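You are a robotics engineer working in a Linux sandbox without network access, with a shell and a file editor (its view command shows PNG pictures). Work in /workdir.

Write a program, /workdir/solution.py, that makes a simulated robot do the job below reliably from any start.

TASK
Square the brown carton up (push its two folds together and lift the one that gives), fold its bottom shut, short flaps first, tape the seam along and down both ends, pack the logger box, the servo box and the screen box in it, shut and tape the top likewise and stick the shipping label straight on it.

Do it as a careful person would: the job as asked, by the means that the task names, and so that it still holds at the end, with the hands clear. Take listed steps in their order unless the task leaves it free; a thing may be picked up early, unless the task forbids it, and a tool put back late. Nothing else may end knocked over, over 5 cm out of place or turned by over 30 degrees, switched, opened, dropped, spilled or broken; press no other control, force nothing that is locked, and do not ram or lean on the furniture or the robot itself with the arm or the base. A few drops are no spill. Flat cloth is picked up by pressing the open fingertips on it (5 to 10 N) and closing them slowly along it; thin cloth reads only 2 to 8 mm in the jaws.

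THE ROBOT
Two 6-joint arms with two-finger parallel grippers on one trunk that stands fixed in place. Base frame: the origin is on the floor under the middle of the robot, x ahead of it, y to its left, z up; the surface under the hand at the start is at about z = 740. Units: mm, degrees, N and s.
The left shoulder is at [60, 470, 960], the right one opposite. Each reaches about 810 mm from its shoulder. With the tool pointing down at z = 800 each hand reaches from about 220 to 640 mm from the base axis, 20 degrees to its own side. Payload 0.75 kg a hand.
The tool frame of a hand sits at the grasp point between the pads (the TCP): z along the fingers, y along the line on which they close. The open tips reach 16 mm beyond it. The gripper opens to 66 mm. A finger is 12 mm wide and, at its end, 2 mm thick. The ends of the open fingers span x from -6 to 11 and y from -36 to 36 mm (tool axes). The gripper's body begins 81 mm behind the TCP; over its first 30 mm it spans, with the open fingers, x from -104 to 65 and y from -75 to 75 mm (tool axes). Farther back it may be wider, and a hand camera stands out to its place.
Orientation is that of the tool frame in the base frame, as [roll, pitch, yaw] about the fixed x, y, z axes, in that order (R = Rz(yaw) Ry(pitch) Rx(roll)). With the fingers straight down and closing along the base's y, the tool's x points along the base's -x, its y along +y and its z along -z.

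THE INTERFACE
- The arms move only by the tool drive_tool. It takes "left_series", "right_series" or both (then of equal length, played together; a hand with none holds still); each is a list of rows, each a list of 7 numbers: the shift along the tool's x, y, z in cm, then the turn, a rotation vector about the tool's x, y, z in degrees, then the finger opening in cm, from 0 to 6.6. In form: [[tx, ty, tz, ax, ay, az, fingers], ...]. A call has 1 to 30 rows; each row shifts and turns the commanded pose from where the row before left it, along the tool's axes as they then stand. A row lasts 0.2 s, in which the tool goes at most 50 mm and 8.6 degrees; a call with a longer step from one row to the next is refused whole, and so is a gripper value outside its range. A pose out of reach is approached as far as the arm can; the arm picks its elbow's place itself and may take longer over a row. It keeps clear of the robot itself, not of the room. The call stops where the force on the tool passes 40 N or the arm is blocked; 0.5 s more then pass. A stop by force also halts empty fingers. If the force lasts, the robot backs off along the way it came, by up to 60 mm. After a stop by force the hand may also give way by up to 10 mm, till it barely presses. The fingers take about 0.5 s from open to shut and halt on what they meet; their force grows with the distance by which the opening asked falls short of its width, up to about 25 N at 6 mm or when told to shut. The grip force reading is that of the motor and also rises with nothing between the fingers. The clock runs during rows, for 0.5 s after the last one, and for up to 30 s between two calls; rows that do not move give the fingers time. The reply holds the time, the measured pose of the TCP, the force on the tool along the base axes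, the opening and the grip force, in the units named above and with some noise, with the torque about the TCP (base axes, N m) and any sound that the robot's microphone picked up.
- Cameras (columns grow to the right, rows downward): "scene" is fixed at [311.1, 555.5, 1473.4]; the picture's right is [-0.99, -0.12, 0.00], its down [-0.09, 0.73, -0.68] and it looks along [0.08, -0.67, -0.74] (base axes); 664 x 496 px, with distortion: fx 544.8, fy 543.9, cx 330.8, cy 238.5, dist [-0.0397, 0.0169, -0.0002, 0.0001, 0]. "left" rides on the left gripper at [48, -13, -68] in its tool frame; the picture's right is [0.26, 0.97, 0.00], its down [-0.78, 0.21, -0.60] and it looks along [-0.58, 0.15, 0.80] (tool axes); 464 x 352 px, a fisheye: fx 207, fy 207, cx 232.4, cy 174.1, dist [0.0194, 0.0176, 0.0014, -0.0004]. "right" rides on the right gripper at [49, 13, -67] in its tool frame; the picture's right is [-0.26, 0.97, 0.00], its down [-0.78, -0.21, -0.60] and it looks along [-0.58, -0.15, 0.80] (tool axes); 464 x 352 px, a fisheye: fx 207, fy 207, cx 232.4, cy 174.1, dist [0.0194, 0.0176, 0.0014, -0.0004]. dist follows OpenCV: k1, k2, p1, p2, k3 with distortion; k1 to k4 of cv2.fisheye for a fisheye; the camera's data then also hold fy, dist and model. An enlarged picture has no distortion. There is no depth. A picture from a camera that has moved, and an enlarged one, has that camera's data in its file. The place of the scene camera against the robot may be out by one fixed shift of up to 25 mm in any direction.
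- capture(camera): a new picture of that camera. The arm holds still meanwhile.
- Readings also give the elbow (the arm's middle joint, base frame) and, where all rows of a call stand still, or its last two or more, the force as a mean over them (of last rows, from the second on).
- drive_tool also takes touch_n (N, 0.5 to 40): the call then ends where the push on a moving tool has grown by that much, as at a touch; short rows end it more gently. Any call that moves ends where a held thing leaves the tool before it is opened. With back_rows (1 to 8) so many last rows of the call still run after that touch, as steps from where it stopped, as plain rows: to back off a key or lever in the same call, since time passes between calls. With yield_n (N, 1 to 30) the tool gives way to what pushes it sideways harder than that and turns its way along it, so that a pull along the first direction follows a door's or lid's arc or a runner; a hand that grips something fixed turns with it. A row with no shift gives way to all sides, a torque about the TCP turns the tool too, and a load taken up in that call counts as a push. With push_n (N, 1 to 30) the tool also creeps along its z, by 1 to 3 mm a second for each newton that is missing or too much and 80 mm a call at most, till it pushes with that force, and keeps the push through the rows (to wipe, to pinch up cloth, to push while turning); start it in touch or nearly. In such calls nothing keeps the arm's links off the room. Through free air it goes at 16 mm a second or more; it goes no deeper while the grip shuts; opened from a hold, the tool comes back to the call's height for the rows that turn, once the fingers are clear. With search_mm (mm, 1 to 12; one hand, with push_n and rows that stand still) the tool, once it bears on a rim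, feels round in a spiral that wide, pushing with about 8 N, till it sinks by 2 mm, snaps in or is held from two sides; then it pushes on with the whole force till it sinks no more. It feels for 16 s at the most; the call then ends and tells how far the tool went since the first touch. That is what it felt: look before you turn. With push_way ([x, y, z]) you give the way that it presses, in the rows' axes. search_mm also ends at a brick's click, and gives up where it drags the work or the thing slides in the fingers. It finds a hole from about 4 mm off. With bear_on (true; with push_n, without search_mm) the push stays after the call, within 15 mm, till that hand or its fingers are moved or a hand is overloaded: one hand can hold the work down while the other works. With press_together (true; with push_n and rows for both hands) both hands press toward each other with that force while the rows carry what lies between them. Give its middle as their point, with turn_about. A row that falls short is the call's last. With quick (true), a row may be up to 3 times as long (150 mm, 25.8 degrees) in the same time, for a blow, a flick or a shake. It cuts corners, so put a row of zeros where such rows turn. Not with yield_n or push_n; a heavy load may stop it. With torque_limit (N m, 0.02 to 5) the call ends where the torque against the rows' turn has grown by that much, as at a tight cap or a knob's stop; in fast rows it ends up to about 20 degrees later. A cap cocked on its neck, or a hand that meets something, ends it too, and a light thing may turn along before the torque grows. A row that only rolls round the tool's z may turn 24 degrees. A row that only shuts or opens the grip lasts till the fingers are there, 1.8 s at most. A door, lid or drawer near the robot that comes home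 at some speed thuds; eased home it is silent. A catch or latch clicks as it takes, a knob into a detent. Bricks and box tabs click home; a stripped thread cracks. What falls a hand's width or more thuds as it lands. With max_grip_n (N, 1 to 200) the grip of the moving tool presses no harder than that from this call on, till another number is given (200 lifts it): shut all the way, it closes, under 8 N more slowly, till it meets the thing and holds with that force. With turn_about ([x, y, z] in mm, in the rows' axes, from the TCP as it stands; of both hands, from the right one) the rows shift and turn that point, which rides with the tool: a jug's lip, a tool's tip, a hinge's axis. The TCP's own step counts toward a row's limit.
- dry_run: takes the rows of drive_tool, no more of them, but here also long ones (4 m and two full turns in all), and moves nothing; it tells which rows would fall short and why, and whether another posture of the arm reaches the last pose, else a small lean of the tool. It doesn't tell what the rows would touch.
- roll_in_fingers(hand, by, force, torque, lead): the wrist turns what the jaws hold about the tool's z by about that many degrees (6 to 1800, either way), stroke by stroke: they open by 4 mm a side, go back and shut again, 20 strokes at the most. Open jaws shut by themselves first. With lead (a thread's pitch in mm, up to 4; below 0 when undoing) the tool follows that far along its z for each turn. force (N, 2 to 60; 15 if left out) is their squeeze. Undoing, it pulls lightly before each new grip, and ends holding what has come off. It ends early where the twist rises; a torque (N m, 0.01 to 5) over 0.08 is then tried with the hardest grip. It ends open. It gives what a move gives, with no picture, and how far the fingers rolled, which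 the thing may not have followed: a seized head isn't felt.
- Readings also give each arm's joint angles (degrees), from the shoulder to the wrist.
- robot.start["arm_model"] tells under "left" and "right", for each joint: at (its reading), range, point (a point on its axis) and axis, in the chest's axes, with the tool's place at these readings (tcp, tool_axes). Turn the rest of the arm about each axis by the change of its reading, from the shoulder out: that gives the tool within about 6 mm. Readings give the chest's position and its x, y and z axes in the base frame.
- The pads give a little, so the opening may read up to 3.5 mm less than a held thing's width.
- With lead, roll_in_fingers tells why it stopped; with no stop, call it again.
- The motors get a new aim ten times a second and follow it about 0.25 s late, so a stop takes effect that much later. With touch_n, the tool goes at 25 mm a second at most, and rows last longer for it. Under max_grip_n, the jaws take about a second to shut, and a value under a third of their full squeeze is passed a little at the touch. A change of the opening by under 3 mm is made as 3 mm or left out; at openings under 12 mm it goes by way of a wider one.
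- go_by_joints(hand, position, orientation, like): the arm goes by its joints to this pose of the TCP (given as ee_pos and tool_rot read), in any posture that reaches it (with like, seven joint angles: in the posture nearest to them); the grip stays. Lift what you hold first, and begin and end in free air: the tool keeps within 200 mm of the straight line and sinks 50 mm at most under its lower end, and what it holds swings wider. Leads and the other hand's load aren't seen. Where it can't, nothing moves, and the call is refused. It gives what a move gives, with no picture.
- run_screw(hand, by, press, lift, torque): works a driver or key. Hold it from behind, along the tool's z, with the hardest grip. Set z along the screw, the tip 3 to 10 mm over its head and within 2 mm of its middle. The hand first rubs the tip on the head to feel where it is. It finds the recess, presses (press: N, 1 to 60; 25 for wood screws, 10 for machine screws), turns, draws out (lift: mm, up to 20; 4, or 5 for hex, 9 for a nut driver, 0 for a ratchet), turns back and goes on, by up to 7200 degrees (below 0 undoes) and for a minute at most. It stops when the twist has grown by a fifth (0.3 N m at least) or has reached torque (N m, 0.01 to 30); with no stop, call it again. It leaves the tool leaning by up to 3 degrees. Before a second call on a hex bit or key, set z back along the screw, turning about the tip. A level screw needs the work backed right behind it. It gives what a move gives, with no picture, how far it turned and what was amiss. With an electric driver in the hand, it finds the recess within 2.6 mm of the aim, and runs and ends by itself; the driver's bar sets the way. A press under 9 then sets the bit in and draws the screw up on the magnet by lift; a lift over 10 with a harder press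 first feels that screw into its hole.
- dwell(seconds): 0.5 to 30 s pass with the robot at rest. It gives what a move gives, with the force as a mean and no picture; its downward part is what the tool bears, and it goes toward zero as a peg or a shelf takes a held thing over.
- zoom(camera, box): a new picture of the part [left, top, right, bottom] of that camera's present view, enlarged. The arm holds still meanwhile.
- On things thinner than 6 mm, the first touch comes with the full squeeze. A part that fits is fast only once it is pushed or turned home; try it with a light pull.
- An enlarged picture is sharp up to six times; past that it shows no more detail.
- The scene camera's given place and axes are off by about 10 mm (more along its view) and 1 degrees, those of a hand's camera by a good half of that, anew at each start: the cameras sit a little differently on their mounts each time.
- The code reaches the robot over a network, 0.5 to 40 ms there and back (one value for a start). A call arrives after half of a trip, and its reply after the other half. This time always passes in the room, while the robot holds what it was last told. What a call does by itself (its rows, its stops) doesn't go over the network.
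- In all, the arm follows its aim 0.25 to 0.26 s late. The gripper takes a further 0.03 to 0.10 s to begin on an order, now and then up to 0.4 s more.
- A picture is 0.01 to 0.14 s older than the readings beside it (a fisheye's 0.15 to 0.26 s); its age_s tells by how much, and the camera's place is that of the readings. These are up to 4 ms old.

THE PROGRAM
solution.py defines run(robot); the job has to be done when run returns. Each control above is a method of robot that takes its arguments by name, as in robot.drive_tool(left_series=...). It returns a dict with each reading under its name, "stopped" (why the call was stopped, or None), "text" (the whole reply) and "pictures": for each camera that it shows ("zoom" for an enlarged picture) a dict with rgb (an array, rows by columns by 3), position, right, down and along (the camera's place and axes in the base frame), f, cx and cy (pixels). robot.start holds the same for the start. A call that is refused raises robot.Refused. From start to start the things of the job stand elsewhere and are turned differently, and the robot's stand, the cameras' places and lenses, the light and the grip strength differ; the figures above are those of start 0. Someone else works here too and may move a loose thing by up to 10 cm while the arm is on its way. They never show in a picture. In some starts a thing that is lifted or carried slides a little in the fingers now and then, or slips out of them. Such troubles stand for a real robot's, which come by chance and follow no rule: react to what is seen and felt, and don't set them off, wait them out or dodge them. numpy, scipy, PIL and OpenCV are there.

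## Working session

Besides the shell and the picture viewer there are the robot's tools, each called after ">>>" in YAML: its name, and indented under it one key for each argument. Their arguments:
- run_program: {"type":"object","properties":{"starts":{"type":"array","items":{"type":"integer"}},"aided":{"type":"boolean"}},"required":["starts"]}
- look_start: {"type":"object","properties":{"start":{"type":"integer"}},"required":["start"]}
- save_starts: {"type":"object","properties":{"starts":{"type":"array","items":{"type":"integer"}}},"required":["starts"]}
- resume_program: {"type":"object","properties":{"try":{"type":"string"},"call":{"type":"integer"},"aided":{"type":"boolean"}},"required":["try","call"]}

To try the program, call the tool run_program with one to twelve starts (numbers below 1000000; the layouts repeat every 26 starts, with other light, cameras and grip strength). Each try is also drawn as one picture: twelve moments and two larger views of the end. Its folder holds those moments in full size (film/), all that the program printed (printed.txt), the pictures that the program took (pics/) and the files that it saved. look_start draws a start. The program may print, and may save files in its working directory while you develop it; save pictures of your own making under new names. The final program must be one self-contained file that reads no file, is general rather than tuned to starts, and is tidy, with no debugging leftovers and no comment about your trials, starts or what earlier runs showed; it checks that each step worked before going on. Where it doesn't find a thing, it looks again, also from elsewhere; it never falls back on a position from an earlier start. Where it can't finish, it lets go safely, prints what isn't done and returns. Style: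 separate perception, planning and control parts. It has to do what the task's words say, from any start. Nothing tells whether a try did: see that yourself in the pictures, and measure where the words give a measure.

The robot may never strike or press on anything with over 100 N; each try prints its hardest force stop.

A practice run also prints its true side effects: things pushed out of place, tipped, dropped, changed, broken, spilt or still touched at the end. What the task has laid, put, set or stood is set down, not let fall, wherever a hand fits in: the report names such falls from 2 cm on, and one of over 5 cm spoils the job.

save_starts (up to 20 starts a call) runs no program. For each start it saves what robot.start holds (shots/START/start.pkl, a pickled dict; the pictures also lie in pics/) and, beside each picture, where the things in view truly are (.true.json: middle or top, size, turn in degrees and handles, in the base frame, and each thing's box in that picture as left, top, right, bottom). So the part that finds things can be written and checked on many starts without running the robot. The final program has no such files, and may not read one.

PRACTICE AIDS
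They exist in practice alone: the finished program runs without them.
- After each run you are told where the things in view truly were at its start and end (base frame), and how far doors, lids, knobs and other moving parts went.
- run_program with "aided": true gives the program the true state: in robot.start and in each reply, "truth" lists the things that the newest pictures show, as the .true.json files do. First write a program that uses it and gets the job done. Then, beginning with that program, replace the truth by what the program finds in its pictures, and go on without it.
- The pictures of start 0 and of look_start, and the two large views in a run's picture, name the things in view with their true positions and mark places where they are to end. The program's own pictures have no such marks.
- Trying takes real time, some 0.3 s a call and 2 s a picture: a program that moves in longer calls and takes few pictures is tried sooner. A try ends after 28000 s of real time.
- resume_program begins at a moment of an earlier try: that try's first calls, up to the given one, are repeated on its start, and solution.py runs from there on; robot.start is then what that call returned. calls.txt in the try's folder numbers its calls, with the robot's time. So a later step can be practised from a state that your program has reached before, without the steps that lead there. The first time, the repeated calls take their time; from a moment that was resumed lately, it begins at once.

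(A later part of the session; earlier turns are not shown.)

```bash
cd /workdir; ls -R runs/003_start1; cat runs/003_start1/calls.txt; head -c 1200 runs/003_start1/printed.txt
cat > mont.py <<'E'
import sys
from PIL import Image, ImageDraw
# usage: mont.py out cols width files...
out,cols,w=sys.argv[1],int(sys.argv[2]),int(sys.argv[3]); fs=sys.argv[4:]
ims=[Image.open(f).convert('RGB') for f in fs]
ims=[im.resize((w,int(im.height*w/im.width)),Image.LANCZOS) for im in ims]
h=max(im.height for im in ims)
W=Image.new('RGB',(w*cols,h*((len(ims)+cols-1)//cols)))
for k,im in enumerate(ims):
    ImageDraw.Draw(im).text((4,4),fs[k].split('/')[-1],fill=(255,0,255))
    W.paste(im,(k%cols*w,k//cols*h))
W.save(out)
E
python3 mont.py tmp/m.png 3 664 $(ls runs/003_start1/pics/*zoom*.png | head -6)
```

```text
runs/003_start1:
calls.txt
film
film.png
pics
printed.txt
solution.py

runs/003_start1/film:
00_0s.png
01_0s.png
02_0s.png
03_0s.png
04_0s.png
05_0s.png
06_0s.png
07_0s.png
08_0s.png
09_0s.png
10_0s.png
11_0s.png

runs/003_start1/pics:
000_left.json
000_left.png
000_right.json
000_right.png
000_scene.json
000_scene.png
001_zoom.json
001_zoom.png
002_zoom.json
002_zoom.png
003_zoom.json
003_zoom.png
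004_zoom.json
004_zoom.png
005_zoom.json
005_zoom.png
006_zoom.json
006_zoom.png
007_zoom.json
007_zoom.png
008_zoom.json
008_zoom.png
1 0.0 s zoom
2 0.1 s zoom
3 0.1 s zoom
4 0.1 s zoom
5 0.1 s zoom
6 0.1 s zoom
7 0.2 s zoom
8 0.2 s zoom
['Refused', 'start']
dict_keys(['stopped', 'text', 'clock', 'left_ee_pos', 'left_tool_rot', 'left_contact_force', 'left_moment', 'left_finger_gap', 'left_grasp_force', 'left_joint angles', 'left_elbow', 'right_ee_pos', 'right_tool_rot', 'right_contact_force', 'right_moment', 'right_finger_gap', 'right_grasp_force', 'right_joint angles', 'right_elbow', 'chest position', 'chest axes', 'truth', 'pictures', 'arm_model'])
{'name': 'brown carton', 'centre': [347.0, -39.0, 742.0], 'size': [220.0, 91.0, 4.0], 'yaw': -81.0, 'tilt': 0, 'foot_top_z': [740.0, 743.0]}
{'name': 'logger box', 'centre': [364.0, 184.0, 760.0], 'size': [55.0, 120.0, 40.0], 'yaw': -50.0, 'tilt': 0, 'foot_top_z': [740.0, 780.0]}
{'name': 'brown carton inside', 'top': [308.0, -45.0, 818.0], 'size': [208.0, 138.0], 'yaw': -81.0}
{'name': 'servo box', 'centre': [584.0, 179.0, 757.0], 'size': [50.0, 75.0, 34.0], 'yaw': -78.0, 'tilt': 0, 'foot_top_z': [740.0, 774.0]}
{'name': 'screen box', 'centre': [569.0, -72.0, 755.0], 'size': [80.0, 50.0, 30.0], 'yaw': -10.0, 'tilt': 0, 'foot_top_z': [740.0, 770.0]}
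{'name': 'shipping label', 'centre': [603.0, -262.0, 815.0], 'size': [76.0, 114.0, 0.0], 'yaw': -72.0, 'tilt': 0, 'foot_t
```

View /workdir/tmp/m.png

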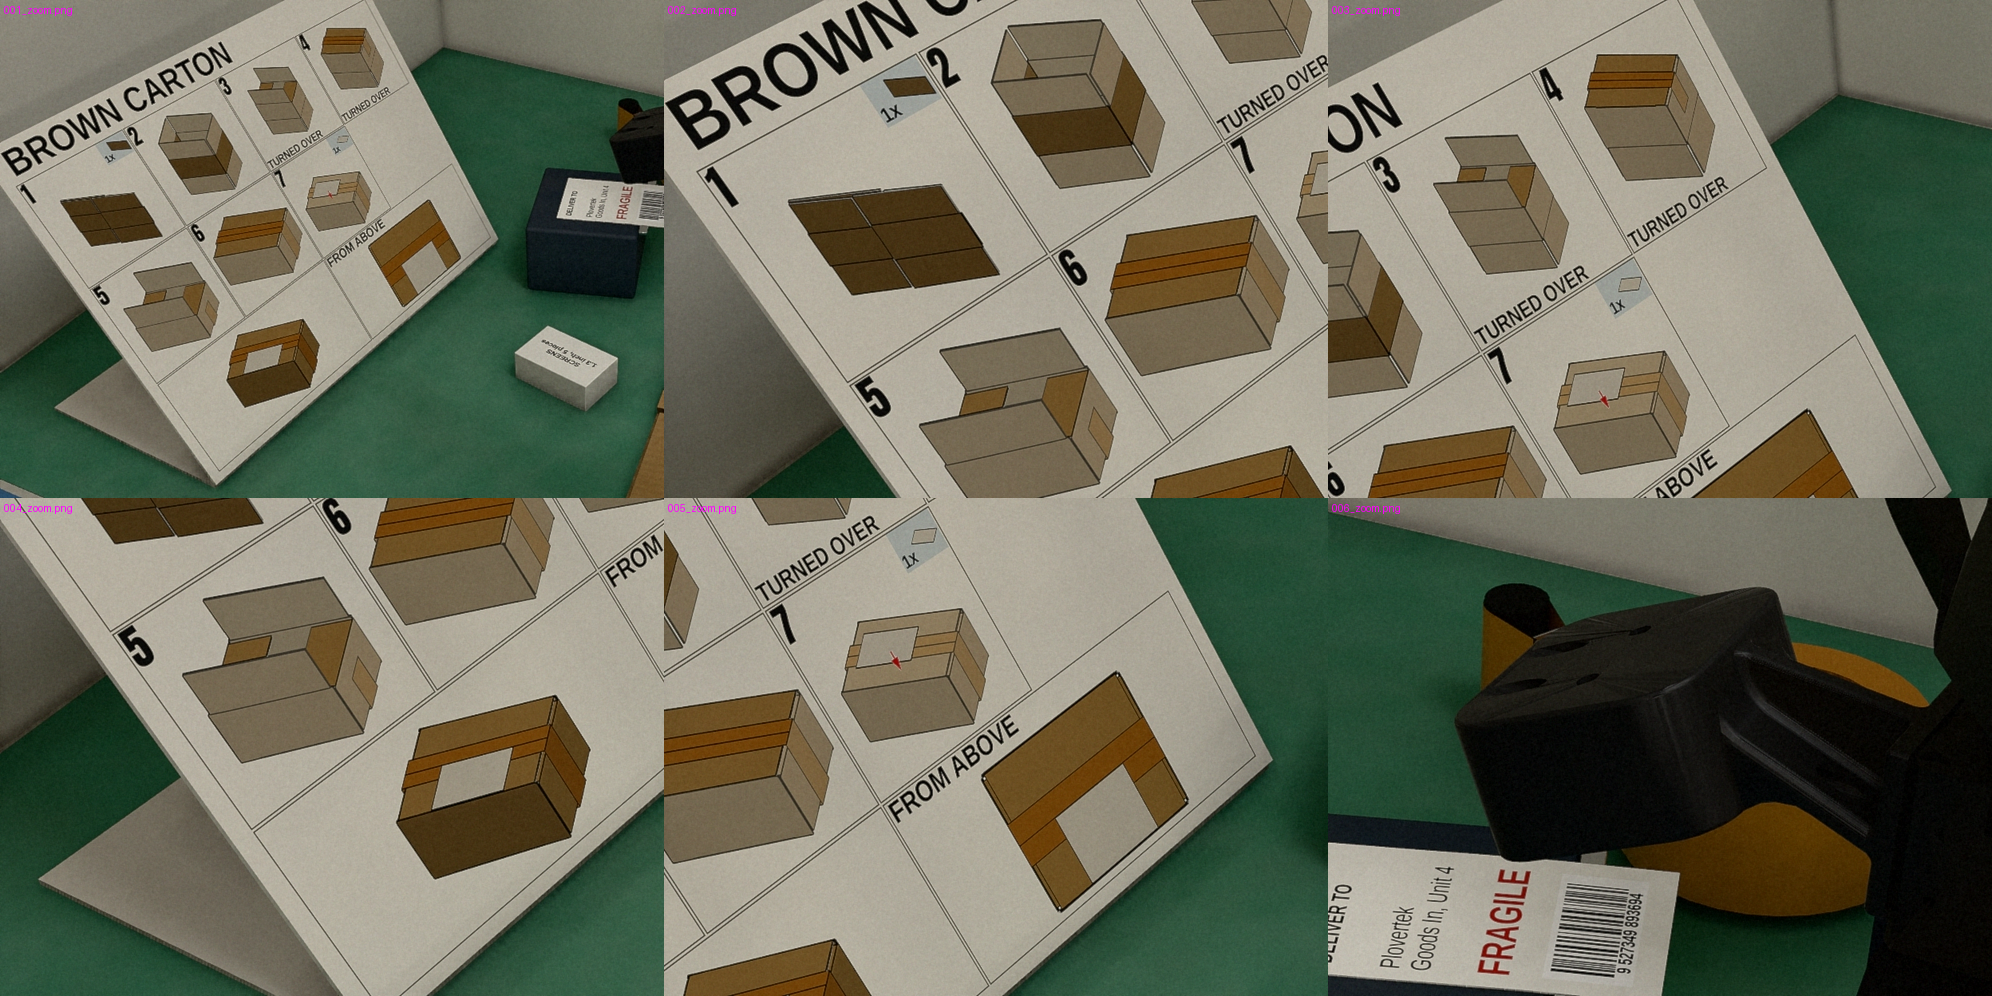

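```bash
cd /workdir; cat > solution.py <<'E'
import numpy as np, time, os
from scipy.spatial.transform import Rotation as Ro
def run(robot):
    print(os.getcwd(), os.listdir('.'), os.path.exists('/workdir/mont.py'))
    def show(r,tag=''):
        print(tag, r['clock'], r['right_ee_pos'], r['right_tool_rot'], r['right_contact_force'], r['right_joint angles'], r['stopped'], list(r.get('pictures',{})), 'truth' in r)
    show(robot.start)
    t=time.time()
    r=robot.drive_tool(right_series=[[0,0,0,0,0,0,6.6]]*2); show(r,'still'); print(r['text']); print(r.keys())
    r=robot.drive_tool(right_series=[[0,0,0,0,0,0,6.6]]*2); show(r,'still')
    r=robot.drive_tool(right_series=[[0,-4,0,0,0,0,6.6]]*5); show(r,'y-200')
    r=robot.drive_tool(right_series=[[0,0,0,0,0,0,6.6]]*2); show(r,'still')
    for i in range(6):
        r=robot.drive_tool(right_series=[[0,0.2,0,0,0,0,6.6]]); show(r,'y+2')
    for i in range(6):
        r=robot.drive_tool(right_series=[[0,0,0.2,0,0,0,6.6]]); show(r,'z+2')
    for i in range(6):
        r=robot.drive_tool(right_series=[[0,0,-0.2,0,0,0,6.6]]); show(r,'z-2')
    r=robot.dwell(seconds=2); show(r,'dwell')
    r=robot.dry_run(right_series=[[-30,0,0,0,0,0,6.6]]); print(r)
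    r=robot.capture(camera='right'); print(r.keys(), r['text'])
    r=robot.zoom(camera='right',box=[120,40,360,220])
    print(time.time()-t)
E
```

```text
(no output)
```

>>> run_program:
  starts: [0]

```text
start 0: the program ran to its end; ended at 19 s after 26 calls; force stops 0; side effects: none; picture: runs/004_start0/film.png
truly, at the start (base frame, mm): brown carton middle [324.0, -44.0, 742.0], turned -94.0 degrees; logger box middle [542.0, 143.0, 760.0], turned -27.0 degrees; brown carton inside top [284.0, -41.0, 818.0], turned -94.0 degrees; servo box middle [605.0, -196.0, 757.0], turned 141.0 degrees; screen box middle [520.0, -31.0, 755.0], turned 75.0 degrees; shipping label middle [539.0, -321.0, 815.0], turned -87.0 degrees; brown carton back top flap middle [396.0, -200.0, 751.0], turned to 0.0 degrees (shut 90.0, open 0.0); brown carton back wall middle [312.0, -194.0, 751.0], turned to 178.0 degrees (shut 90.0, open 0.0); brown carton back bottom flap middle [229.0, -187.0, 751.0], turned to 0.0 degrees (shut 90.0, open 0.0); brown carton front top flap middle [407.0, -51.0, 742.0], turned to 0.0 degrees (shut 90.0, open 0.0); label feeder middle [565.0, -320.0, 777.0], turned -87.0 degrees; brown carton left top flap middle [406.0, -15.0, 748.0], turned to 0.0 degrees (shut 90.0, open 0.0); brown carton left wall middle [327.0, -9.0, 748.0], turned to 2.0 degrees (shut 90.0, open 0.0); brown carton front bottom flap middle [240.0, -38.0, 742.0], turned to 0.0 degrees (shut 90.0, open 0.0); brown carton left bottom flap middle [247.0, -3.0, 748.0], turned to 0.0 degrees (shut 90.0, open 0.0); red tape gun middle [458.0, -501.0, 769.0], turned 3.0 degrees
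truly, at the end (base frame, mm): brown carton middle [324.0, -44.0, 742.0], turned -94.0 degrees; logger box middle [542.0, 143.0, 760.0], turned -27.0 degrees; brown carton inside top [284.0, -41.0, 818.0], turned -94.0 degrees; servo box middle [605.0, -196.0, 757.0], turned 141.0 degrees; screen box middle [520.0, -31.0, 755.0], turned 75.0 degrees; shipping label middle [539.0, -321.0, 815.0], turned -87.0 degrees; red tape gun middle [458.0, -501.0, 769.0], turned 3.0 degrees; brown carton right top flap middle [389.0, -235.0, 744.0], turned to -0.0 degrees (shut 90.0, open 0.0); brown carton right wall middle [310.0, -229.0, 744.0], turned to 2.0 degrees (shut 90.0, open 0.0); label feeder middle [565.0, -320.0, 777.0], turned -87.0 degrees; brown carton back top flap middle [396.0, -200.0, 751.0], turned to 0.0 degrees (shut 90.0, open 0.0); brown carton back wall middle [312.0, -194.0, 751.0], turned to 178.0 degrees (shut 90.0, open 0.0); brown carton right bottom flap middle [230.0, -223.0, 744.0], turned to -0.0 degrees (shut 90.0, open 0.0); brown carton left bottom flap middle [247.0, -3.0, 748.0], turned to 0.0 degrees (shut 90.0, open 0.0); brown carton left wall middle [327.0, -9.0, 748.0], turned to 2.0 degrees (shut 90.0, open 0.0); brown carton front bottom flap middle [240.0, -38.0, 742.0], turned to 0.0 degrees (shut 90.0, open 0.0)
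truly, parts that move: brown carton back top flap turns from 90 (shut) to 0 (open) degrees: 0 at the start, 0 to 0 on the way, 0 at the end; brown carton back wall turns from 90 (shut) to 0 (open) degrees: 178 at the start, 178 to 178 on the way, 178 at the end; brown carton back bottom flap turns from 90 (shut) to 0 (open) degrees: 0 at the start, 0 to 0 on the way, 0 at the end; brown carton front top flap turns from 90 (shut) to 0 (open) degrees: 0 at the start, 0 to 0 on the way, 0 at the end; brown carton left top flap turns from 90 (shut) to 0 (open) degrees: 0 at the start, 0 to 0 on the way, 0 at the end; brown carton left wall turns from 90 (shut) to 0 (open) degrees: 2 at the start, 2 to 2 on the way, 2 at the end; brown carton front bottom flap turns from 90 (shut) to 0 (open) degrees: 0 at the start, 0 to 0 on the way, 0 at the end; brown carton left bottom flap turns from 90 (shut) to 0 (open) degrees: 0 at the start, 0 to 0 on the way, 0 at the end
4, 976.1] [-179.7, -0.9, -179.8] [3.7, -0.3, -0.4] [11.2, -8.3, 0.0, 115.7, -0.1, 73.7, 11.0] None [] False
y+2 8.5 [352.3, -411.1, 976.1] [-179.7, -0.9, -179.8] [4.6, 0.0, -0.2] [11.5, -8.3, 0.0, 115.7, -0.1, 73.7, 11.3] None [] False
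z+2 9.2 [353.2, -410.2, 976.2] [-179.7, -0.6, -179.8] [3.1, -0.4, 2.4] [11.6, -8.4, 0.0, 115.7, -0.1, 73.4, 11.4] None [] False
z+2 9.9 [354.7, -410.1, 976.3] [-179.8, -0.2, -179.8] [3.2, 0.4, 3.5] [11.6, -8.4, 0.0, 115.7, -0.1, 72.9, 11.4] None [] False
z+2 10.6 [354.4, -410.3, 974.3] [-179.8, -0.2, -179.8] [4.7, -0.3, 3.7] [11.6, -8.4, 0.0, 116.1, -0.1, 72.5, 11.4] None [] False
z+2 11.3 [354.8, -410.0, 973.5] [-179.9, 0.0, -179.8] [1.9, 0.6, 4.0] [11.6, -8.3, 0.0, 116.2, -0.1, 72.1, 11.4] None [] False
z+2 12.0 [353.9, -410.0, 971.8] [-179.9, 0.0, -179.8] [1.2, -0.4, 5.6] [11.6, -8.3, 0.0, 116.6, -0.1, 71.8, 11.4] None [] False
z+2 12.7 [354.6, -409.9, 969.5] [-179.9, 0.0, -179.8] [0.5, 0.4, 3.6] [11.6, -8.1, 0.0, 116.8, -0.1, 71.4, 11.4] None [] False
z-2 13.4 [354.2, -410.0, 969.1] [-179.9, -0.1, -179.8] [1.0, 0.0, 1.1] [11.6, -8.1, 0.0, 116.8, -0.1, 71.4, 11.4] None [] False
z-2 14.1 [352.8, -410.3, 969.2] [-179.8, -0.5, -179.8] [-1.8, -0.6, -2.2] [11.6, -8.1, 0.0, 116.8, -0.1, 71.8, 11.4] None [] False
z-2 14.8 [351.8, -410.4, 969.3] [-179.7, -0.8, -179.8] [-2.1, -0.4, -3.8] [11.6, -8.1, 0.0, 116.8, -0.1, 72.2, 11.4] None [] False
z-2 15.5 [350.5, -410.5, 969.6] [-179.6, -1.2, -179.8] [-2.8, -0.7, -6.2] [11.6, -8.1, 0.0, 116.8, -0.1, 72.6, 11.4] None [] False
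z-2 16.2 [350.2, -410.6, 970.1] [-179.6, -1.3, -179.8] [-3.1, -1.0, -6.6] [11.6, -8.1, 0.0, 116.7, -0.1, 72.8, 11.4] None [] False
z-2 16.9 [350.5, -410.9, 971.8] [-179.6, -1.4, -179.8] [-0.8, 0.1, -6.8] [11.6, -8.1, 0.0, 116.4, -0.1, 73.2, 11.4] None [] False
dwell 19.4 [350.6, -410.5, 972.4] [-179.6, -1.4, -179.8] [-0.4, 0.3, -6.7] [11.6, -8.1, 0.0, 116.3, -0.1, 73.3, 11.4] None [] False
{'stopped': None, 'text': 'right hand would fall short: row 1 (row 1: the arm is stretched; short by 34.0 mm and 0.0 degrees; no clear posture reaches the last pose from here; it does with the tool turned by [21.0, -21.0, 0.0] degrees about the base axes)', 'right hand would fall short': 'row 1 (row 1: the arm is stretched; short by 34.0 mm and 0.0 degrees; no clear posture reaches the last pose from here; it does with the tool turned by [21.0, -21.0, 0.0] degrees about the base axes)', 'pictures': {}}
dict_keys(['stopped', 'text', 'taken', 'pictures']) taken
11.96571135520935
```

```bash
cd /workdir; head -40 runs/004_start0/printed.txt | cut -c1-400 | head -32; ls runs/004_start0/pics; python3 mont.py tmp/m.png 2 800 runs/004_start0/pics/0[0-9][1-9]*.png
```

```text
/workdir/runs/004_start0 ['.link', 'solution.py', 'printed.txt', 'pics'] True
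 0.0 [352.8, -222.4, 976.0] [-179.4, -0.6, -179.8] [0.6, -0.1, -0.3] [40.2, 7.0, 0.0, 97.4, 0.0, 76.4, 40.0] None ['scene', 'right', 'left'] False
still 0.9 [352.7, -222.6, 976.0] [-179.4, -0.6, -179.8] [0.1, -0.3, 0.8] [40.2, 7.0, 0.0, 97.4, 0.0, 76.4, 40.0] None [] False
clock: 0.9
left_ee_pos: [283.6, 51.3, 1063.7]
left_tool_rot: [179.1, -0.6, 179.7]
left_contact_force: [-4.5, 8.8, -4.8]
left_mean force: [-3.36, 6.78, -4.14]
left_moment: [-0.36, -0.06, -0.03]
left_finger_gap: 66.0
left_grasp_force: 0.0
left_joint angles: [61.9, 25.8, 0.0, 52.8, 0.1, 102.5, 61.6]
left_elbow: [146.8, 306.9, 1203.9]
right_ee_pos: [352.7, -222.6, 976.0]
right_tool_rot: [-179.4, -0.6, -179.8]
right_contact_force: [0.1, -0.3, 0.8]
right_mean force: [0.51, 0.47, 0.88]
right_moment: [-0.06, 0.21, -0.01]
right_finger_gap: 66.0
right_grasp_force: 0.0
right_joint angles: [40.2, 7.0, 0.0, 97.4, 0.0, 76.4, 40.0]
right_elbow: [132.9, -408.2, 1250.1]
right joints allow a turn about the tool's z of: [130.0, -210.0]
chest position: [-0.1, -0.1, 959.9]
chest axes: [[1.0, 0.0, 0.0], [0.0, 1.0, 0.0], [0.0, 0.0, 1.0]]
dict_keys(['stopped', 'text', 'clock', 'left_ee_pos', 'left_tool_rot', 'left_contact_force', 'left_mean force', 'left_moment', 'left_finger_gap', 'left_grasp_force', 'left_joint angles', 'left_elbow', 'right_ee_pos', 'right_tool_rot', 'right_contact_force', 'right_mean force', 'right_moment', 'right_finger_gap', 'right_grasp_force', 'right_joint angles', 'right_elbow', "right joints allow a turn a
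still 1.8 [352.7, -222.6, 975.9] [-179.4, -0.6, -179.8] [-0.4, 0.7, 0.7] [40.2, 7.0, 0.0, 97.4, 0.0, 76.4, 40.0] None [] False
y-200 3.3 [354.4, -419.9, 976.3] [-179.7, -1.0, -179.9] [10.8, 1.7, 2.7] [9.8, -8.2, 0.0, 115.6, -0.2, 73.7, 9.7] None [] False
still 4.2 [354.1, -419.9, 976.3] [-179.7, -1.0, -179.8] [12.0, 2.8, 1.1] [9.8, -8.3, 0.0, 115.6, -0.2, 73.7, 9.6] None [] False
y+2 4.9 [354.0, -419.9, 976.2] [-179.7, -1.0, -179.8] [8.5, 1.4, 0.2] [9.8, -8.3, 0.0, 115.7, -0.2, 73.7, 9.6] None [] False
y+2 5.6 [353.6, -418.3, 976.2] [-179.7, -1.0, -179.8] [7.9, 1.1, 0.6] [10.1, -8.3, 0.0, 115.7, -0.2, 73.7, 9.9] None [] False
y+2 6.3 [353.3, -417.2, 976.3] [-179.7, -1.0, -179.8] [7.6, 0.8, 1.8] [10.3, -8.3, 0.0, 115.7, -0.1, 73.7, 10.1] None [] False
000_left.json
000_left.png
000_right.json
000_right.png
000_scene.json
000_scene.png
028_right.json
028_right.png
029_zoom.json
029_zoom.png
```

View /workdir/tmp/m.png

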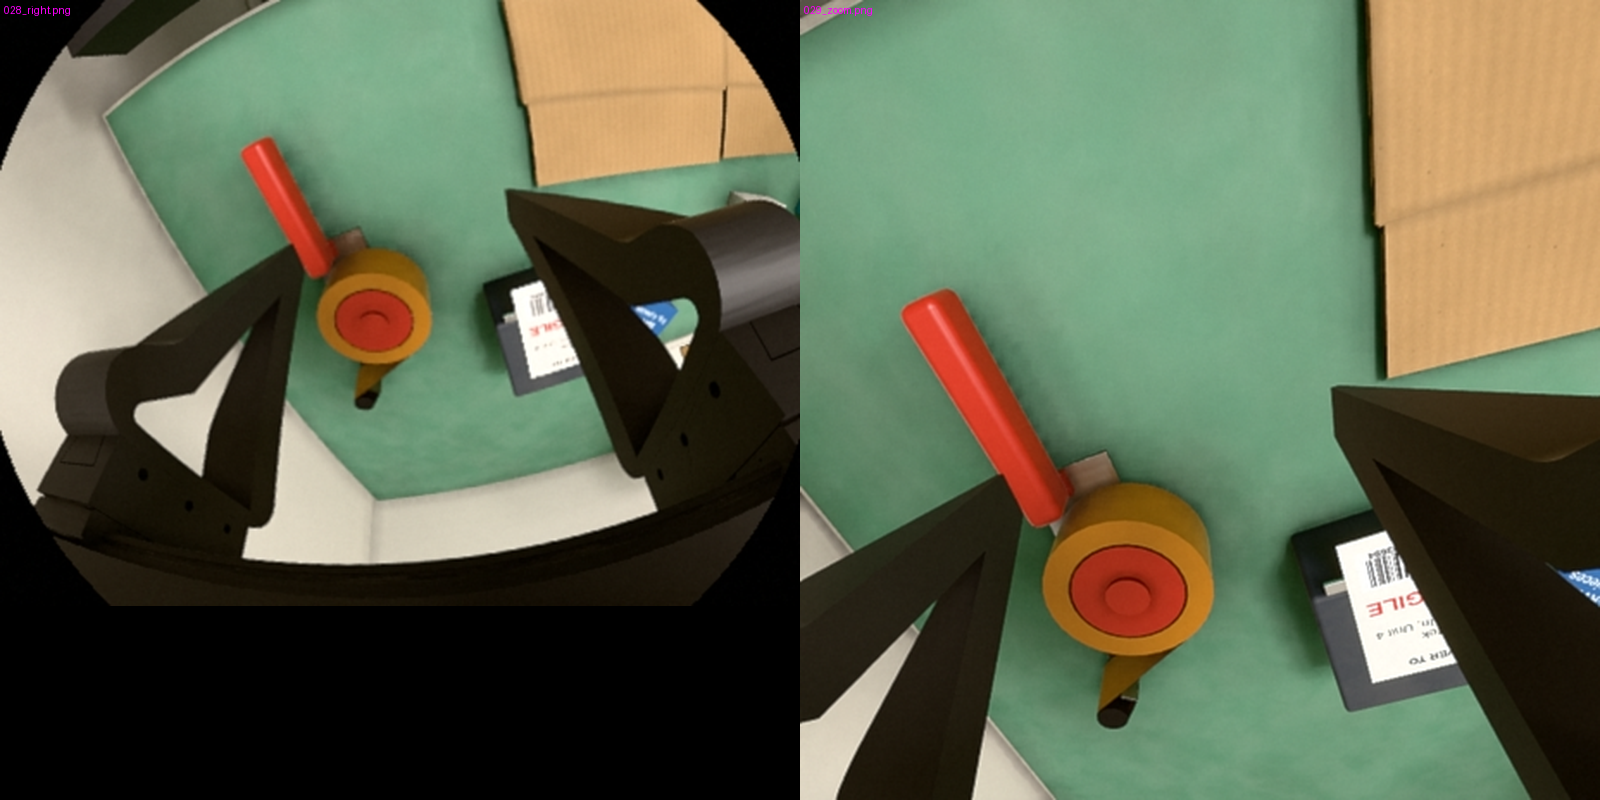

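```bash
cd /workdir; mkdir -p dev; cat > dev/base.py <<'E'
"""exploration library"""
import numpy as np, pickle, glob, os, cv2
from scipy.spatial.transform import Rotation as Ro, Slerp
np.set_printoptions(precision=1, suppress=True, linewidth=200)
A=lambda *a: np.array(a,float)
def unit(v): v=np.asarray(v,float); return v/np.linalg.norm(v)
def rpy(r): return Ro.from_euler('xyz',r,degrees=True).as_matrix()
def torpy(R): return Ro.from_matrix(R).as_euler('xyz',degrees=True)
def rot(ax,deg): return Ro.from_rotvec(unit(ax)*np.radians(deg)).as_matrix()
def Rz(d): return rot([0,0,1],d)
def Ry(d): return rot([0,1,0],d)
def Rx(d): return rot([1,0,0],d)
def rv(R): return np.degrees(Ro.from_matrix(R).as_rotvec())
def frame(z,x=None,y=None):
    z=unit(z)
    if x is not None:
        x=np.asarray(x,float); x=unit(x-z*(x@z)); y=np.cross(z,x)
    else:
        y=np.asarray(y,float); y=unit(y-z*(y@z)); x=np.cross(y,z)
    return np.c_[x,y,z]
DOWN=np.diag([-1.,1,-1])
# ---- kinematics
L1=np.hypot(300,60); L2=300.0; L3=199.7
def ik(side,p,R):
    """all joint solutions [j1,j2,j4,j5,j6,j7] (elbow up)"""
    s=1 if side=='left' else -1
    S=A(60,470*s,960); w=p-R[:,2]*L3-S
    d=np.linalg.norm(w); az=np.degrees(np.arctan2(w[1],w[0]))
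    if d>L1+L2-1: return []
    el=np.arctan2(w[2],np.hypot(w[0],w[1]))
    a1=np.arccos((L1**2+d*d-L2**2)/(2*L1*d)); a2=np.arccos((L2**2+d*d-L1**2)/(2*L2*d))
    up=np.degrees(el+a1); fo=np.degrees(el-a2)
    j2=90-11.31-up; j4=90-fo-j2+(-0.0)
    F=Rz(az)@Ry(-fo)   # x along forearm
    T=F.T@R
    z=T[:,2]; out=[]
    for sg in (1,-1):
        j6=sg*np.degrees(np.arccos(np.clip(z[0],-1,1)))
        j5=np.degrees(np.arctan2(sg*z[1],-sg*z[2]))
        G=(Rx(j5)@Ry(j6)).T@T
        j7=np.degrees(np.arctan2(G[2,1],G[1,1]))
        out.append(A(-s*az,j2,j4,-s*j5,j6,s*-j7*-1*-1))
    return out
class Cam:
    def __init__(s,p):
        s.p=np.array(p['position'],float); s.R=np.c_[p['right'],p['down'],p['along']].astype(float)
        s.f=p['f']; s.fy=p.get('fy',s.f); s.cx=p['cx']; s.cy=p['cy']; s.model=p.get('model'); s.dist=np.array(p.get('dist',[0]*5),float); s.rgb=p.get('rgb')
        s.K=np.array([[s.f,0,s.cx],[0,s.fy,s.cy],[0,0,1.]])
    def pc(s,Q):
        Q=np.atleast_2d(Q)
        if s.model=='fisheye':
            r=np.hypot(Q[:,0],Q[:,1])+1e-9; t=np.arctan2(r,Q[:,2]); k=s.dist
            td=t*(1+k[0]*t**2+k[1]*t**4+k[2]*t**6+k[3]*t**8); x=Q[:,0]/r*td; y=Q[:,1]/r*td
        else:
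            x=Q[:,0]/Q[:,2]; y=Q[:,1]/Q[:,2]; k=s.dist; r2=x*x+y*y; g=1+k[0]*r2+k[1]*r2**2+k[4]*r2**3
            x,y=x*g+2*k[2]*x*y+k[3]*(r2+2*x*x), y*g+k[2]*(r2+2*y*y)+2*k[3]*x*y
        return np.c_[s.f*x+s.cx,s.fy*y+s.cy]
    def proj(s,P): return s.pc((np.atleast_2d(P)-s.p)@s.R)
    def rayc(s,uv):
        uv=np.atleast_2d(np.array(uv,float)); x=(uv[:,0]-s.cx)/s.f; y=(uv[:,1]-s.cy)/s.fy
        if s.model=='fisheye':
            td=np.hypot(x,y)+1e-9; t=td.copy(); k=s.dist
            for _ in range(12): t=td/(1+k[0]*t**2+k[1]*t**4+k[2]*t**6+k[3]*t**8)
            return np.c_[np.sin(t)*x/td,np.sin(t)*y/td,np.cos(t)]
        q=cv2.undistortPoints(uv.reshape(-1,1,2),s.K,s.dist).reshape(-1,2); d=np.c_[q,np.ones(len(q))]
        return d/np.linalg.norm(d,axis=1)[:,None]
    def ray(s,uv): return s.rayc(uv)@s.R.T
    def onz(s,uv,z):
        d=s.ray(uv); return s.p+d*((z-s.p[2])/d[:,2])[:,None]
def loadcam(path):
    import json
    from PIL import Image
    p=json.load(open(path.replace('.png','.json'))); p['rgb']=np.array(Image.open(path).convert('RGB')); return Cam(p)
class Bot:
    def __init__(s,robot):
        s.robot=robot; s.r=dict(robot.start); s.n=0; s.mem={}; s.truth={}
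        s.cmd={}; s.grip={}
        st=None
        if robot.start.get('clock',1)>0:
            best=1e9
            for f in sorted(glob.glob('/workdir/runs/*/states.pkl'),key=os.path.getmtime)[-60:]:
                with open(f,'rb') as fh:
                    while True:
                        try: e=pickle.load(fh)
                        except Exception: break
                        d=abs(e['clock']-s.r['clock'])+np.abs(e['pos']-s.key()).sum()*.1
                        if d<=best: best=d; st=e
            print('resumed; match',round(best,2),'call',st['n'])
        if st: s.cmd,s.grip,s.mem,s.n,s.truth=st['cmd'],st['grip'],st['mem'],st['n'],st['truth']
        else:
            for h in ('left','right'): s.cmd[h]=(s.pos(h),s.rot(h)); s.grip[h]=66.
        s.upd(robot.start)
    def key(s): return np.r_[s.r['left_ee_pos'],s.r['right_ee_pos']]
    def upd(s,r):
        for t in r.get('truth',[]) or []: s.truth[t['name']]=t
    def save(s):
        with open('states.pkl','ab') as f: pickle.dump(dict(clock=s.r['clock'],pos=s.key(),cmd=s.cmd,grip=s.grip,mem=s.mem,n=s.n,truth=s.truth),f)
    def pos(s,h): return np.array(s.r[h+'_ee_pos'],float)
    def rot(s,h): return rpy(s.r[h+'_tool_rot'])
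    def force(s,h): return np.array(s.r[h+'_contact_force'],float)
    def call(s,name,**k):
        s.n+=1
        r=getattr(s.robot,name)(**k)
        if 'clock' in r: s.r=r
        s.upd(r)
        return r
    def show(s,tag='',hs=('left','right')):
        t=f'[{s.n}] {tag} t={s.r["clock"]}'
        for h in hs: t+=f' | {h[0].upper()} {s.pos(h)} e{s.pos(h)-s.cmd[h][0]} r{rv(s.rot(h)@s.cmd[h][1].T)} F{s.force(h)} g{s.r[h+"_finger_gap"]}'
        print(t, s.r['stopped'] or '')
    def joints(s,h,p,R,like=None):
        k=dict(hand=h,position=[float(v) for v in p],orientation=[float(v) for v in torpy(R)])
        if like is not None: k['like']=[float(v) for v in like]
        r=s.call('go_by_joints',**k); s.cmd[h]=(np.array(p,float),R); s.save(); return r
    def move(s,left=None,right=None,v=150,w=35,hold=0,**opt):
        """left/right: waypoint (p,R[,grip]) or list of them (same number); None entries keep"""
        W={h:(x if isinstance(x,list) else [x]) for h,x in (('left',left),('right',right)) if x is not None}
        P={h:[(s.cmd[h][0],s.cmd[h][1],s.grip[h])] for h in W}
        for i in range(max(len(x) for x in W.values())):
            seg={}; n=1
            for h in W:
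                p0,R0,g0=P[h][-1]; wp=W[h][min(i,len(W[h])-1)]
                p1=p0 if wp[0] is None else np.array(wp[0],float); R1=R0 if wp[1] is None else wp[1]; g1=wp[2] if len(wp)>2 else g0
                r=rv(R0.T@R1); seg[h]=(p0,R0,p1,r,g1)
                n=max(n,int(np.ceil(np.linalg.norm(p1-p0)/(v*.2)-1e-6)),int(np.ceil(np.linalg.norm(r)/(w*.2)-1e-6)))
            for h,(p0,R0,p1,r,g1) in seg.items():
                for k in range(1,n+1): P[h].append((p0+(p1-p0)*k/n,R0@Ro.from_rotvec(np.radians(r)*k/n).as_matrix(),g1))
        for h in P: P[h]+=[P[h][-1]]*hold
        N=len(next(iter(P.values())))-1
        for a in range(0,N,30):
            k={}
            for h in P:
                k[h+'_series']=[[*map(float,P[h][i][1].T@(P[h][i+1][0]-P[h][i][0])/10),*map(float,rv(P[h][i][1].T@P[h][i+1][1])),float(P[h][i+1][2])/10] for i in range(a,min(a+30,N))]
            r=s.call('drive_tool',**k,**opt)
            for h in P:
                e=P[h][min(a+30,N)]; s.grip[h]=e[2]
                s.cmd[h]=(s.pos(h),s.rot(h)) if r['stopped'] else e[:2]
            s.save()
            if r['stopped']: print('STOP',r['stopped']); break
        return r
    def gripper(s,h,g,n=1,**opt): return s.move(**{h:[(None,None,g)]*n},**opt)
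    def cap(s,c):
        r=s.call('capture',camera=c); s.save(); return Cam(r['pictures'][c])
    def zoom(s,c,box):
        r=s.call('zoom',camera=c,box=[int(b) for b in box]); s.save(); return Cam(r['pictures']['zoom'])
    def zoomat(s,cam,c,P,half):
        u=cam.proj(P)[0]; H,W=cam.rgb.shape[:2]; hx=half; hy=half*.75
        u=np.clip(u,[hx,hy],[W-hx,H-hy])
        return s.zoom(c,[u[0]-hx,u[1]-hy,u[0]+hx,u[1]+hy])
    def T(s,n): return s.truth[n]
    def carton(s):
        t=s.truth; c=t.get('brown carton',{})
        o=f"   carton {c.get('centre')} yaw {c.get('yaw')} tilt {c.get('tilt')} "
        for n in sorted(t):
            if n.startswith('brown carton ') and 'now' in t[n]: o+=''.join(w[0] for w in n.split()[2:]).upper()+(n.split()[2][1] if 0 else '')+f"={t[n]['now']:.0f} "
        print(o)
E
cat > solution.py <<'E'
import sys; sys.path.insert(0,'/workdir/dev')
from base import *
def run(robot):
    b=Bot(robot)
    for h in ('left','right'): print(ik(h,b.pos(h),b.rot(h)), b.r[h+'_joint angles'])
    g=b.T('red tape gun'); c=A(*g['centre']); print(g)
    r=b.joints('left',A(300,350,1050),DOWN); b.show('j'); print(r['text'][:300], 'truth' in r, len(r.get('truth',[])))
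    b.joints('right',A(380,-250,1000),Rz(-90)@DOWN); b.show('j')
    print(ik('right',b.pos('right'),b.rot('right')), b.r['right_joint angles'])
    sc=b.cap('scene')
    b.zoomat(sc,'scene',c,75)
    b.zoomat(sc,'scene',c+A(110,0,0),40)
    b.zoomat(sc,'scene',b.pos('right')+A(0,0,80),110)
    b.joints('right',A(380,-250,1000),DOWN)
    b.zoomat(sc,'scene',b.pos('right')+A(0,0,80),110)
    Rg=Rz(g['yaw'])
    tip=c+Rg@A(125,0,0)
    for off,yaw,half in ((A(-30,0,130),0,90),(A(0,-60,110),90,70),(A(0,60,110),-90,70)):
        p=(tip if yaw else c)+Rg@off
        b.joints('right',p,Rg@Rz(yaw)@DOWN); b.show('v')
        print(ik('right',b.pos('right'),b.rot('right')), b.r['right_joint angles'])
        cam=b.cap('right'); b.zoomat(cam,'right',tip if yaw else c,half)
E
```

```text
(no output)
```

>>> run_program:
  starts: [0]
  aided: true

```text
start 0: the program ran to its end; ended at 12 s after 17 calls; force stops 0; side effects: none; picture: runs/005_start0/film.png
truly, at the start (base frame, mm): brown carton middle [324.0, -44.0, 742.0], turned -94.0 degrees; logger box middle [542.0, 143.0, 760.0], turned -27.0 degrees; brown carton inside top [284.0, -41.0, 818.0], turned -94.0 degrees; servo box middle [605.0, -196.0, 757.0], turned 141.0 degrees; screen box middle [520.0, -31.0, 755.0], turned 75.0 degrees; shipping label middle [539.0, -321.0, 815.0], turned -87.0 degrees; brown carton back top flap middle [396.0, -200.0, 751.0], turned to 0.0 degrees (shut 90.0, open 0.0); brown carton back wall middle [312.0, -194.0, 751.0], turned to 178.0 degrees (shut 90.0, open 0.0); brown carton back bottom flap middle [229.0, -187.0, 751.0], turned to 0.0 degrees (shut 90.0, open 0.0); brown carton front top flap middle [407.0, -51.0, 742.0], turned to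 0.0 degrees (shut 90.0, open 0.0); label feeder middle [565.0, -320.0, 777.0], turned -87.0 degrees; brown carton left top flap middle [406.0, -15.0, 748.0], turned to 0.0 degrees (shut 90.0, open 0.0); brown carton left wall middle [327.0, -9.0, 748.0], turned to 2.0 degrees (shut 90.0, open 0.0); brown carton front bottom flap middle [240.0, -38.0, 742.0], turned to 0.0 degrees (shut 90.0, open 0.0); brown carton left bottom flap middle [247.0, -3.0, 748.0], turned to 0.0 degrees (shut 90.0, open 0.0); red tape gun middle [458.0, -501.0, 769.0], turned 3.0 degrees
truly, at the end (base frame, mm): logger box middle [542.0, 143.0, 760.0], turned -27.0 degrees; brown carton inside top [284.0, -41.0, 818.0], turned -94.0 degrees; servo box middle [605.0, -196.0, 757.0], turned 141.0 degrees; screen box middle [520.0, -31.0, 755.0], turned 75.0 degrees; shipping label middle [539.0, -321.0, 815.0], turned -87.0 degrees; label feeder middle [565.0, -320.0, 777.0], turned -87.0 degrees; red tape gun middle [458.0, -501.0, 769.0], turned 3.0 degrees; brown carton right top flap middle [389.0, -235.0, 744.0], turned to -0.0 degrees (shut 90.0, open 0.0); brown carton back top flap middle [396.0, -200.0, 751.0], turned to 0.0 degrees (shut 90.0, open 0.0); brown carton right wall middle [310.0, -229.0, 744.0], turned to 2.0 degrees (shut 90.0, open 0.0); brown carton back wall middle [312.0, -194.0, 751.0], turned to 178.0 degrees (shut 90.0, open 0.0); yellow cloth middle [577.0, 343.0, 763.0], its own corners [[670.0, 352.0, 741.0], [631.0, 289.0, 741.0], [522.0, 301.0, 741.0], [547.0, 438.0, 750.0]], 22% lying open; brown carton right bottom flap middle [230.0, -223.0, 744.0], turned to -0.0 degrees (shut 90.0, open 0.0); brown carton front top flap middle [407.0, -51.0,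 742.0], turned to 0.0 degrees (shut 90.0, open 0.0); brown carton back bottom flap middle [229.0, -187.0, 751.0], turned to 0.0 degrees (shut 90.0, open 0.0)
truly, parts that move: brown carton back top flap turns from 90 (shut) to 0 (open) degrees: 0 at the start, 0 to 0 on the way, 0 at the end; brown carton back wall turns from 90 (shut) to 0 (open) degrees: 178 at the start, 178 to 178 on the way, 178 at the end; brown carton back bottom flap turns from 90 (shut) to 0 (open) degrees: 0 at the start, 0 to 0 on the way, 0 at the end; brown carton front top flap turns from 90 (shut) to 0 (open) degrees: 0 at the start, 0 to 0 on the way, 0 at the end; brown carton left top flap turns from 90 (shut) to 0 (open) degrees: 0 at the start, 0 to 0 on the way, 0 at the end; brown carton left wall turns from 90 (shut) to 0 (open) degrees: 2 at the start, 2 to 2 on the way, 2 at the end; brown carton front bottom flap turns from 90 (shut) to 0 (open) degrees: 0 at the start, 0 to 0 on the way, 0 at the end; brown carton left bottom flap turns from 90 (shut) to 0 (open) degrees: 0 at the start, 0 to 0 on the way, 0 at the end
[array([ 61.9,  25.7,  52.9,   0.1, 102.4,  61.7]), array([  61.9,   25.7,   52.9, -179.9, -102.4, -118.3])] [61.9, 25.8, 0.0, 52.8, 0.1, 102.4, 61.6]
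[array([40.3,  7. , 97.5, -0.1, 76.4, 40.1]), array([  40.3,    7. ,   97.5,  179.9,  -76.4, -139.9])] [40.2, 7.0, 0.0, 97.4, 0.0, 76.4, 40.0]
{'name': 'red tape gun', 'centre': [458.0, -501.0, 769.0], 'size': [307.0, 125.0, 58.0], 'yaw': 3.0, 'tilt': 0, 'foot_top_z': [740.0, 798.0], 'handles': [[366.0, -523.0, 769.0]]}
[1] j t=1.9 | L [ 300.7  349.3 1046.3] e[ 0.7 -0.7 -3.7] r[ 0.5  1.  -0.2] F[ 7.4 -3.6  4.4] g66.0 | R [ 352.7 -222.6  976. ] e[-0.1 -0.2  0. ] r[0. 0. 0.] F[-0.1  0.2  0.9] g66.0 
clock: 1.9
left_ee_pos: [300.7, 349.3, 1046.3]
left_tool_rot: [179.5, -1.0, 179.8]
left_contact_force: [7.4, -3.6, 4.4]
left_moment: [0.17, 0.27, 0.0]
left_finger_gap: 66.0
left_grasp_force: 0.1
left_joint angles: [26.7, -16.1, 0.0, 109.7, 0.0, 87.5, 26.4]
left_elbow: [36.9, 481.9, 1265.0]
right_ee_ True 16
[2] j t=3.6 | L [ 300.5  349.4 1045.9] e[ 0.5 -0.6 -4.1] r[ 0.5  1.  -0.2] F[ 7.7 -3.5  3.4] g66.0 | R [ 376.5 -250.7  992. ] e[-3.5 -0.7 -8. ] r[-0.8  1.1  0.3] F[-8.2 -5.  -5.2] g66.0 
[array([ 34.7,   6.9,  94.4,  -0. ,  80. , 124.5]), array([ 34.7,   6.9,  94.4, 180. , -80. , -55.5])] [34.7, 7.0, 0.0, 94.3, 0.0, 80.0, 124.4]
[9] v t=7.0 | L [ 300.2  349.3 1045.6] e[ 0.2 -0.7 -4.4] r[ 0.5  1.  -0.2] F[ 6.5 -3.6  2.7] g66.0 | R [ 427.2 -502.1  897.7] e[-0.8  0.5 -1.3] r[-0.1  0.3 -0.1] F[2.4 0.3 4.1] g66.0 
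[array([ -4.9,   9.5, 110.1,  -0.2,  60.6,  -7.7]), array([ -4.9,   9.5, 110.1, 179.8, -60.6, 172.3])] [-4.9, 9.6, 0.0, 110.0, -0.2, 60.7, -7.8]
[12] v t=9.0 | L [ 300.1  349.5 1045.5] e[ 0.1 -0.5 -4.5] r[ 0.5  1.  -0.2] F[ 5.8 -4.3  2.6] g66.0 | R [ 581.6 -553.   870.7] e[-4.4  1.4 -8.3] r[ 0.   1.2 -0.2] F[-17.6   2.6  -1.2] g66.0 
[array([  -9. ,   41. ,   63.7,   -0.2,   76.4, -101.7]), array([ -9. ,  41. ,  63.7, 179.8, -76.4,  78.3])] [-9.0, 41.1, 0.0, 63.7, -0.2, 76.4, -101.8]
[15] v t=12.2 | L [ 299.9  349.6 1045.4] e[-0.1 -0.4 -4.6] r[ 0.5  1.  -0.2] F[ 4.2 -3.1  2.8] g66.0 | R [ 576.1 -435.9  859.3] e[ -3.6  -1.4 -19.7] r[-0.2  2.3  0.1] F[17.1  1.1 -3.7] g66.0 
[array([ 3.8, 40.2, 67.5, -0.1, 74.5, 90.7]), array([  3.8,  40.2,  67.5, 179.9, -74.5, -89.3])] [3.8, 40.3, 0.0, 67.5, -0.1, 74.5, 90.7]
```

```bash
cd /workdir; python3 mont.py tmp/m.png 3 664 runs/005_start0/pics/*zoom*.png
```

```text
(no output)
```

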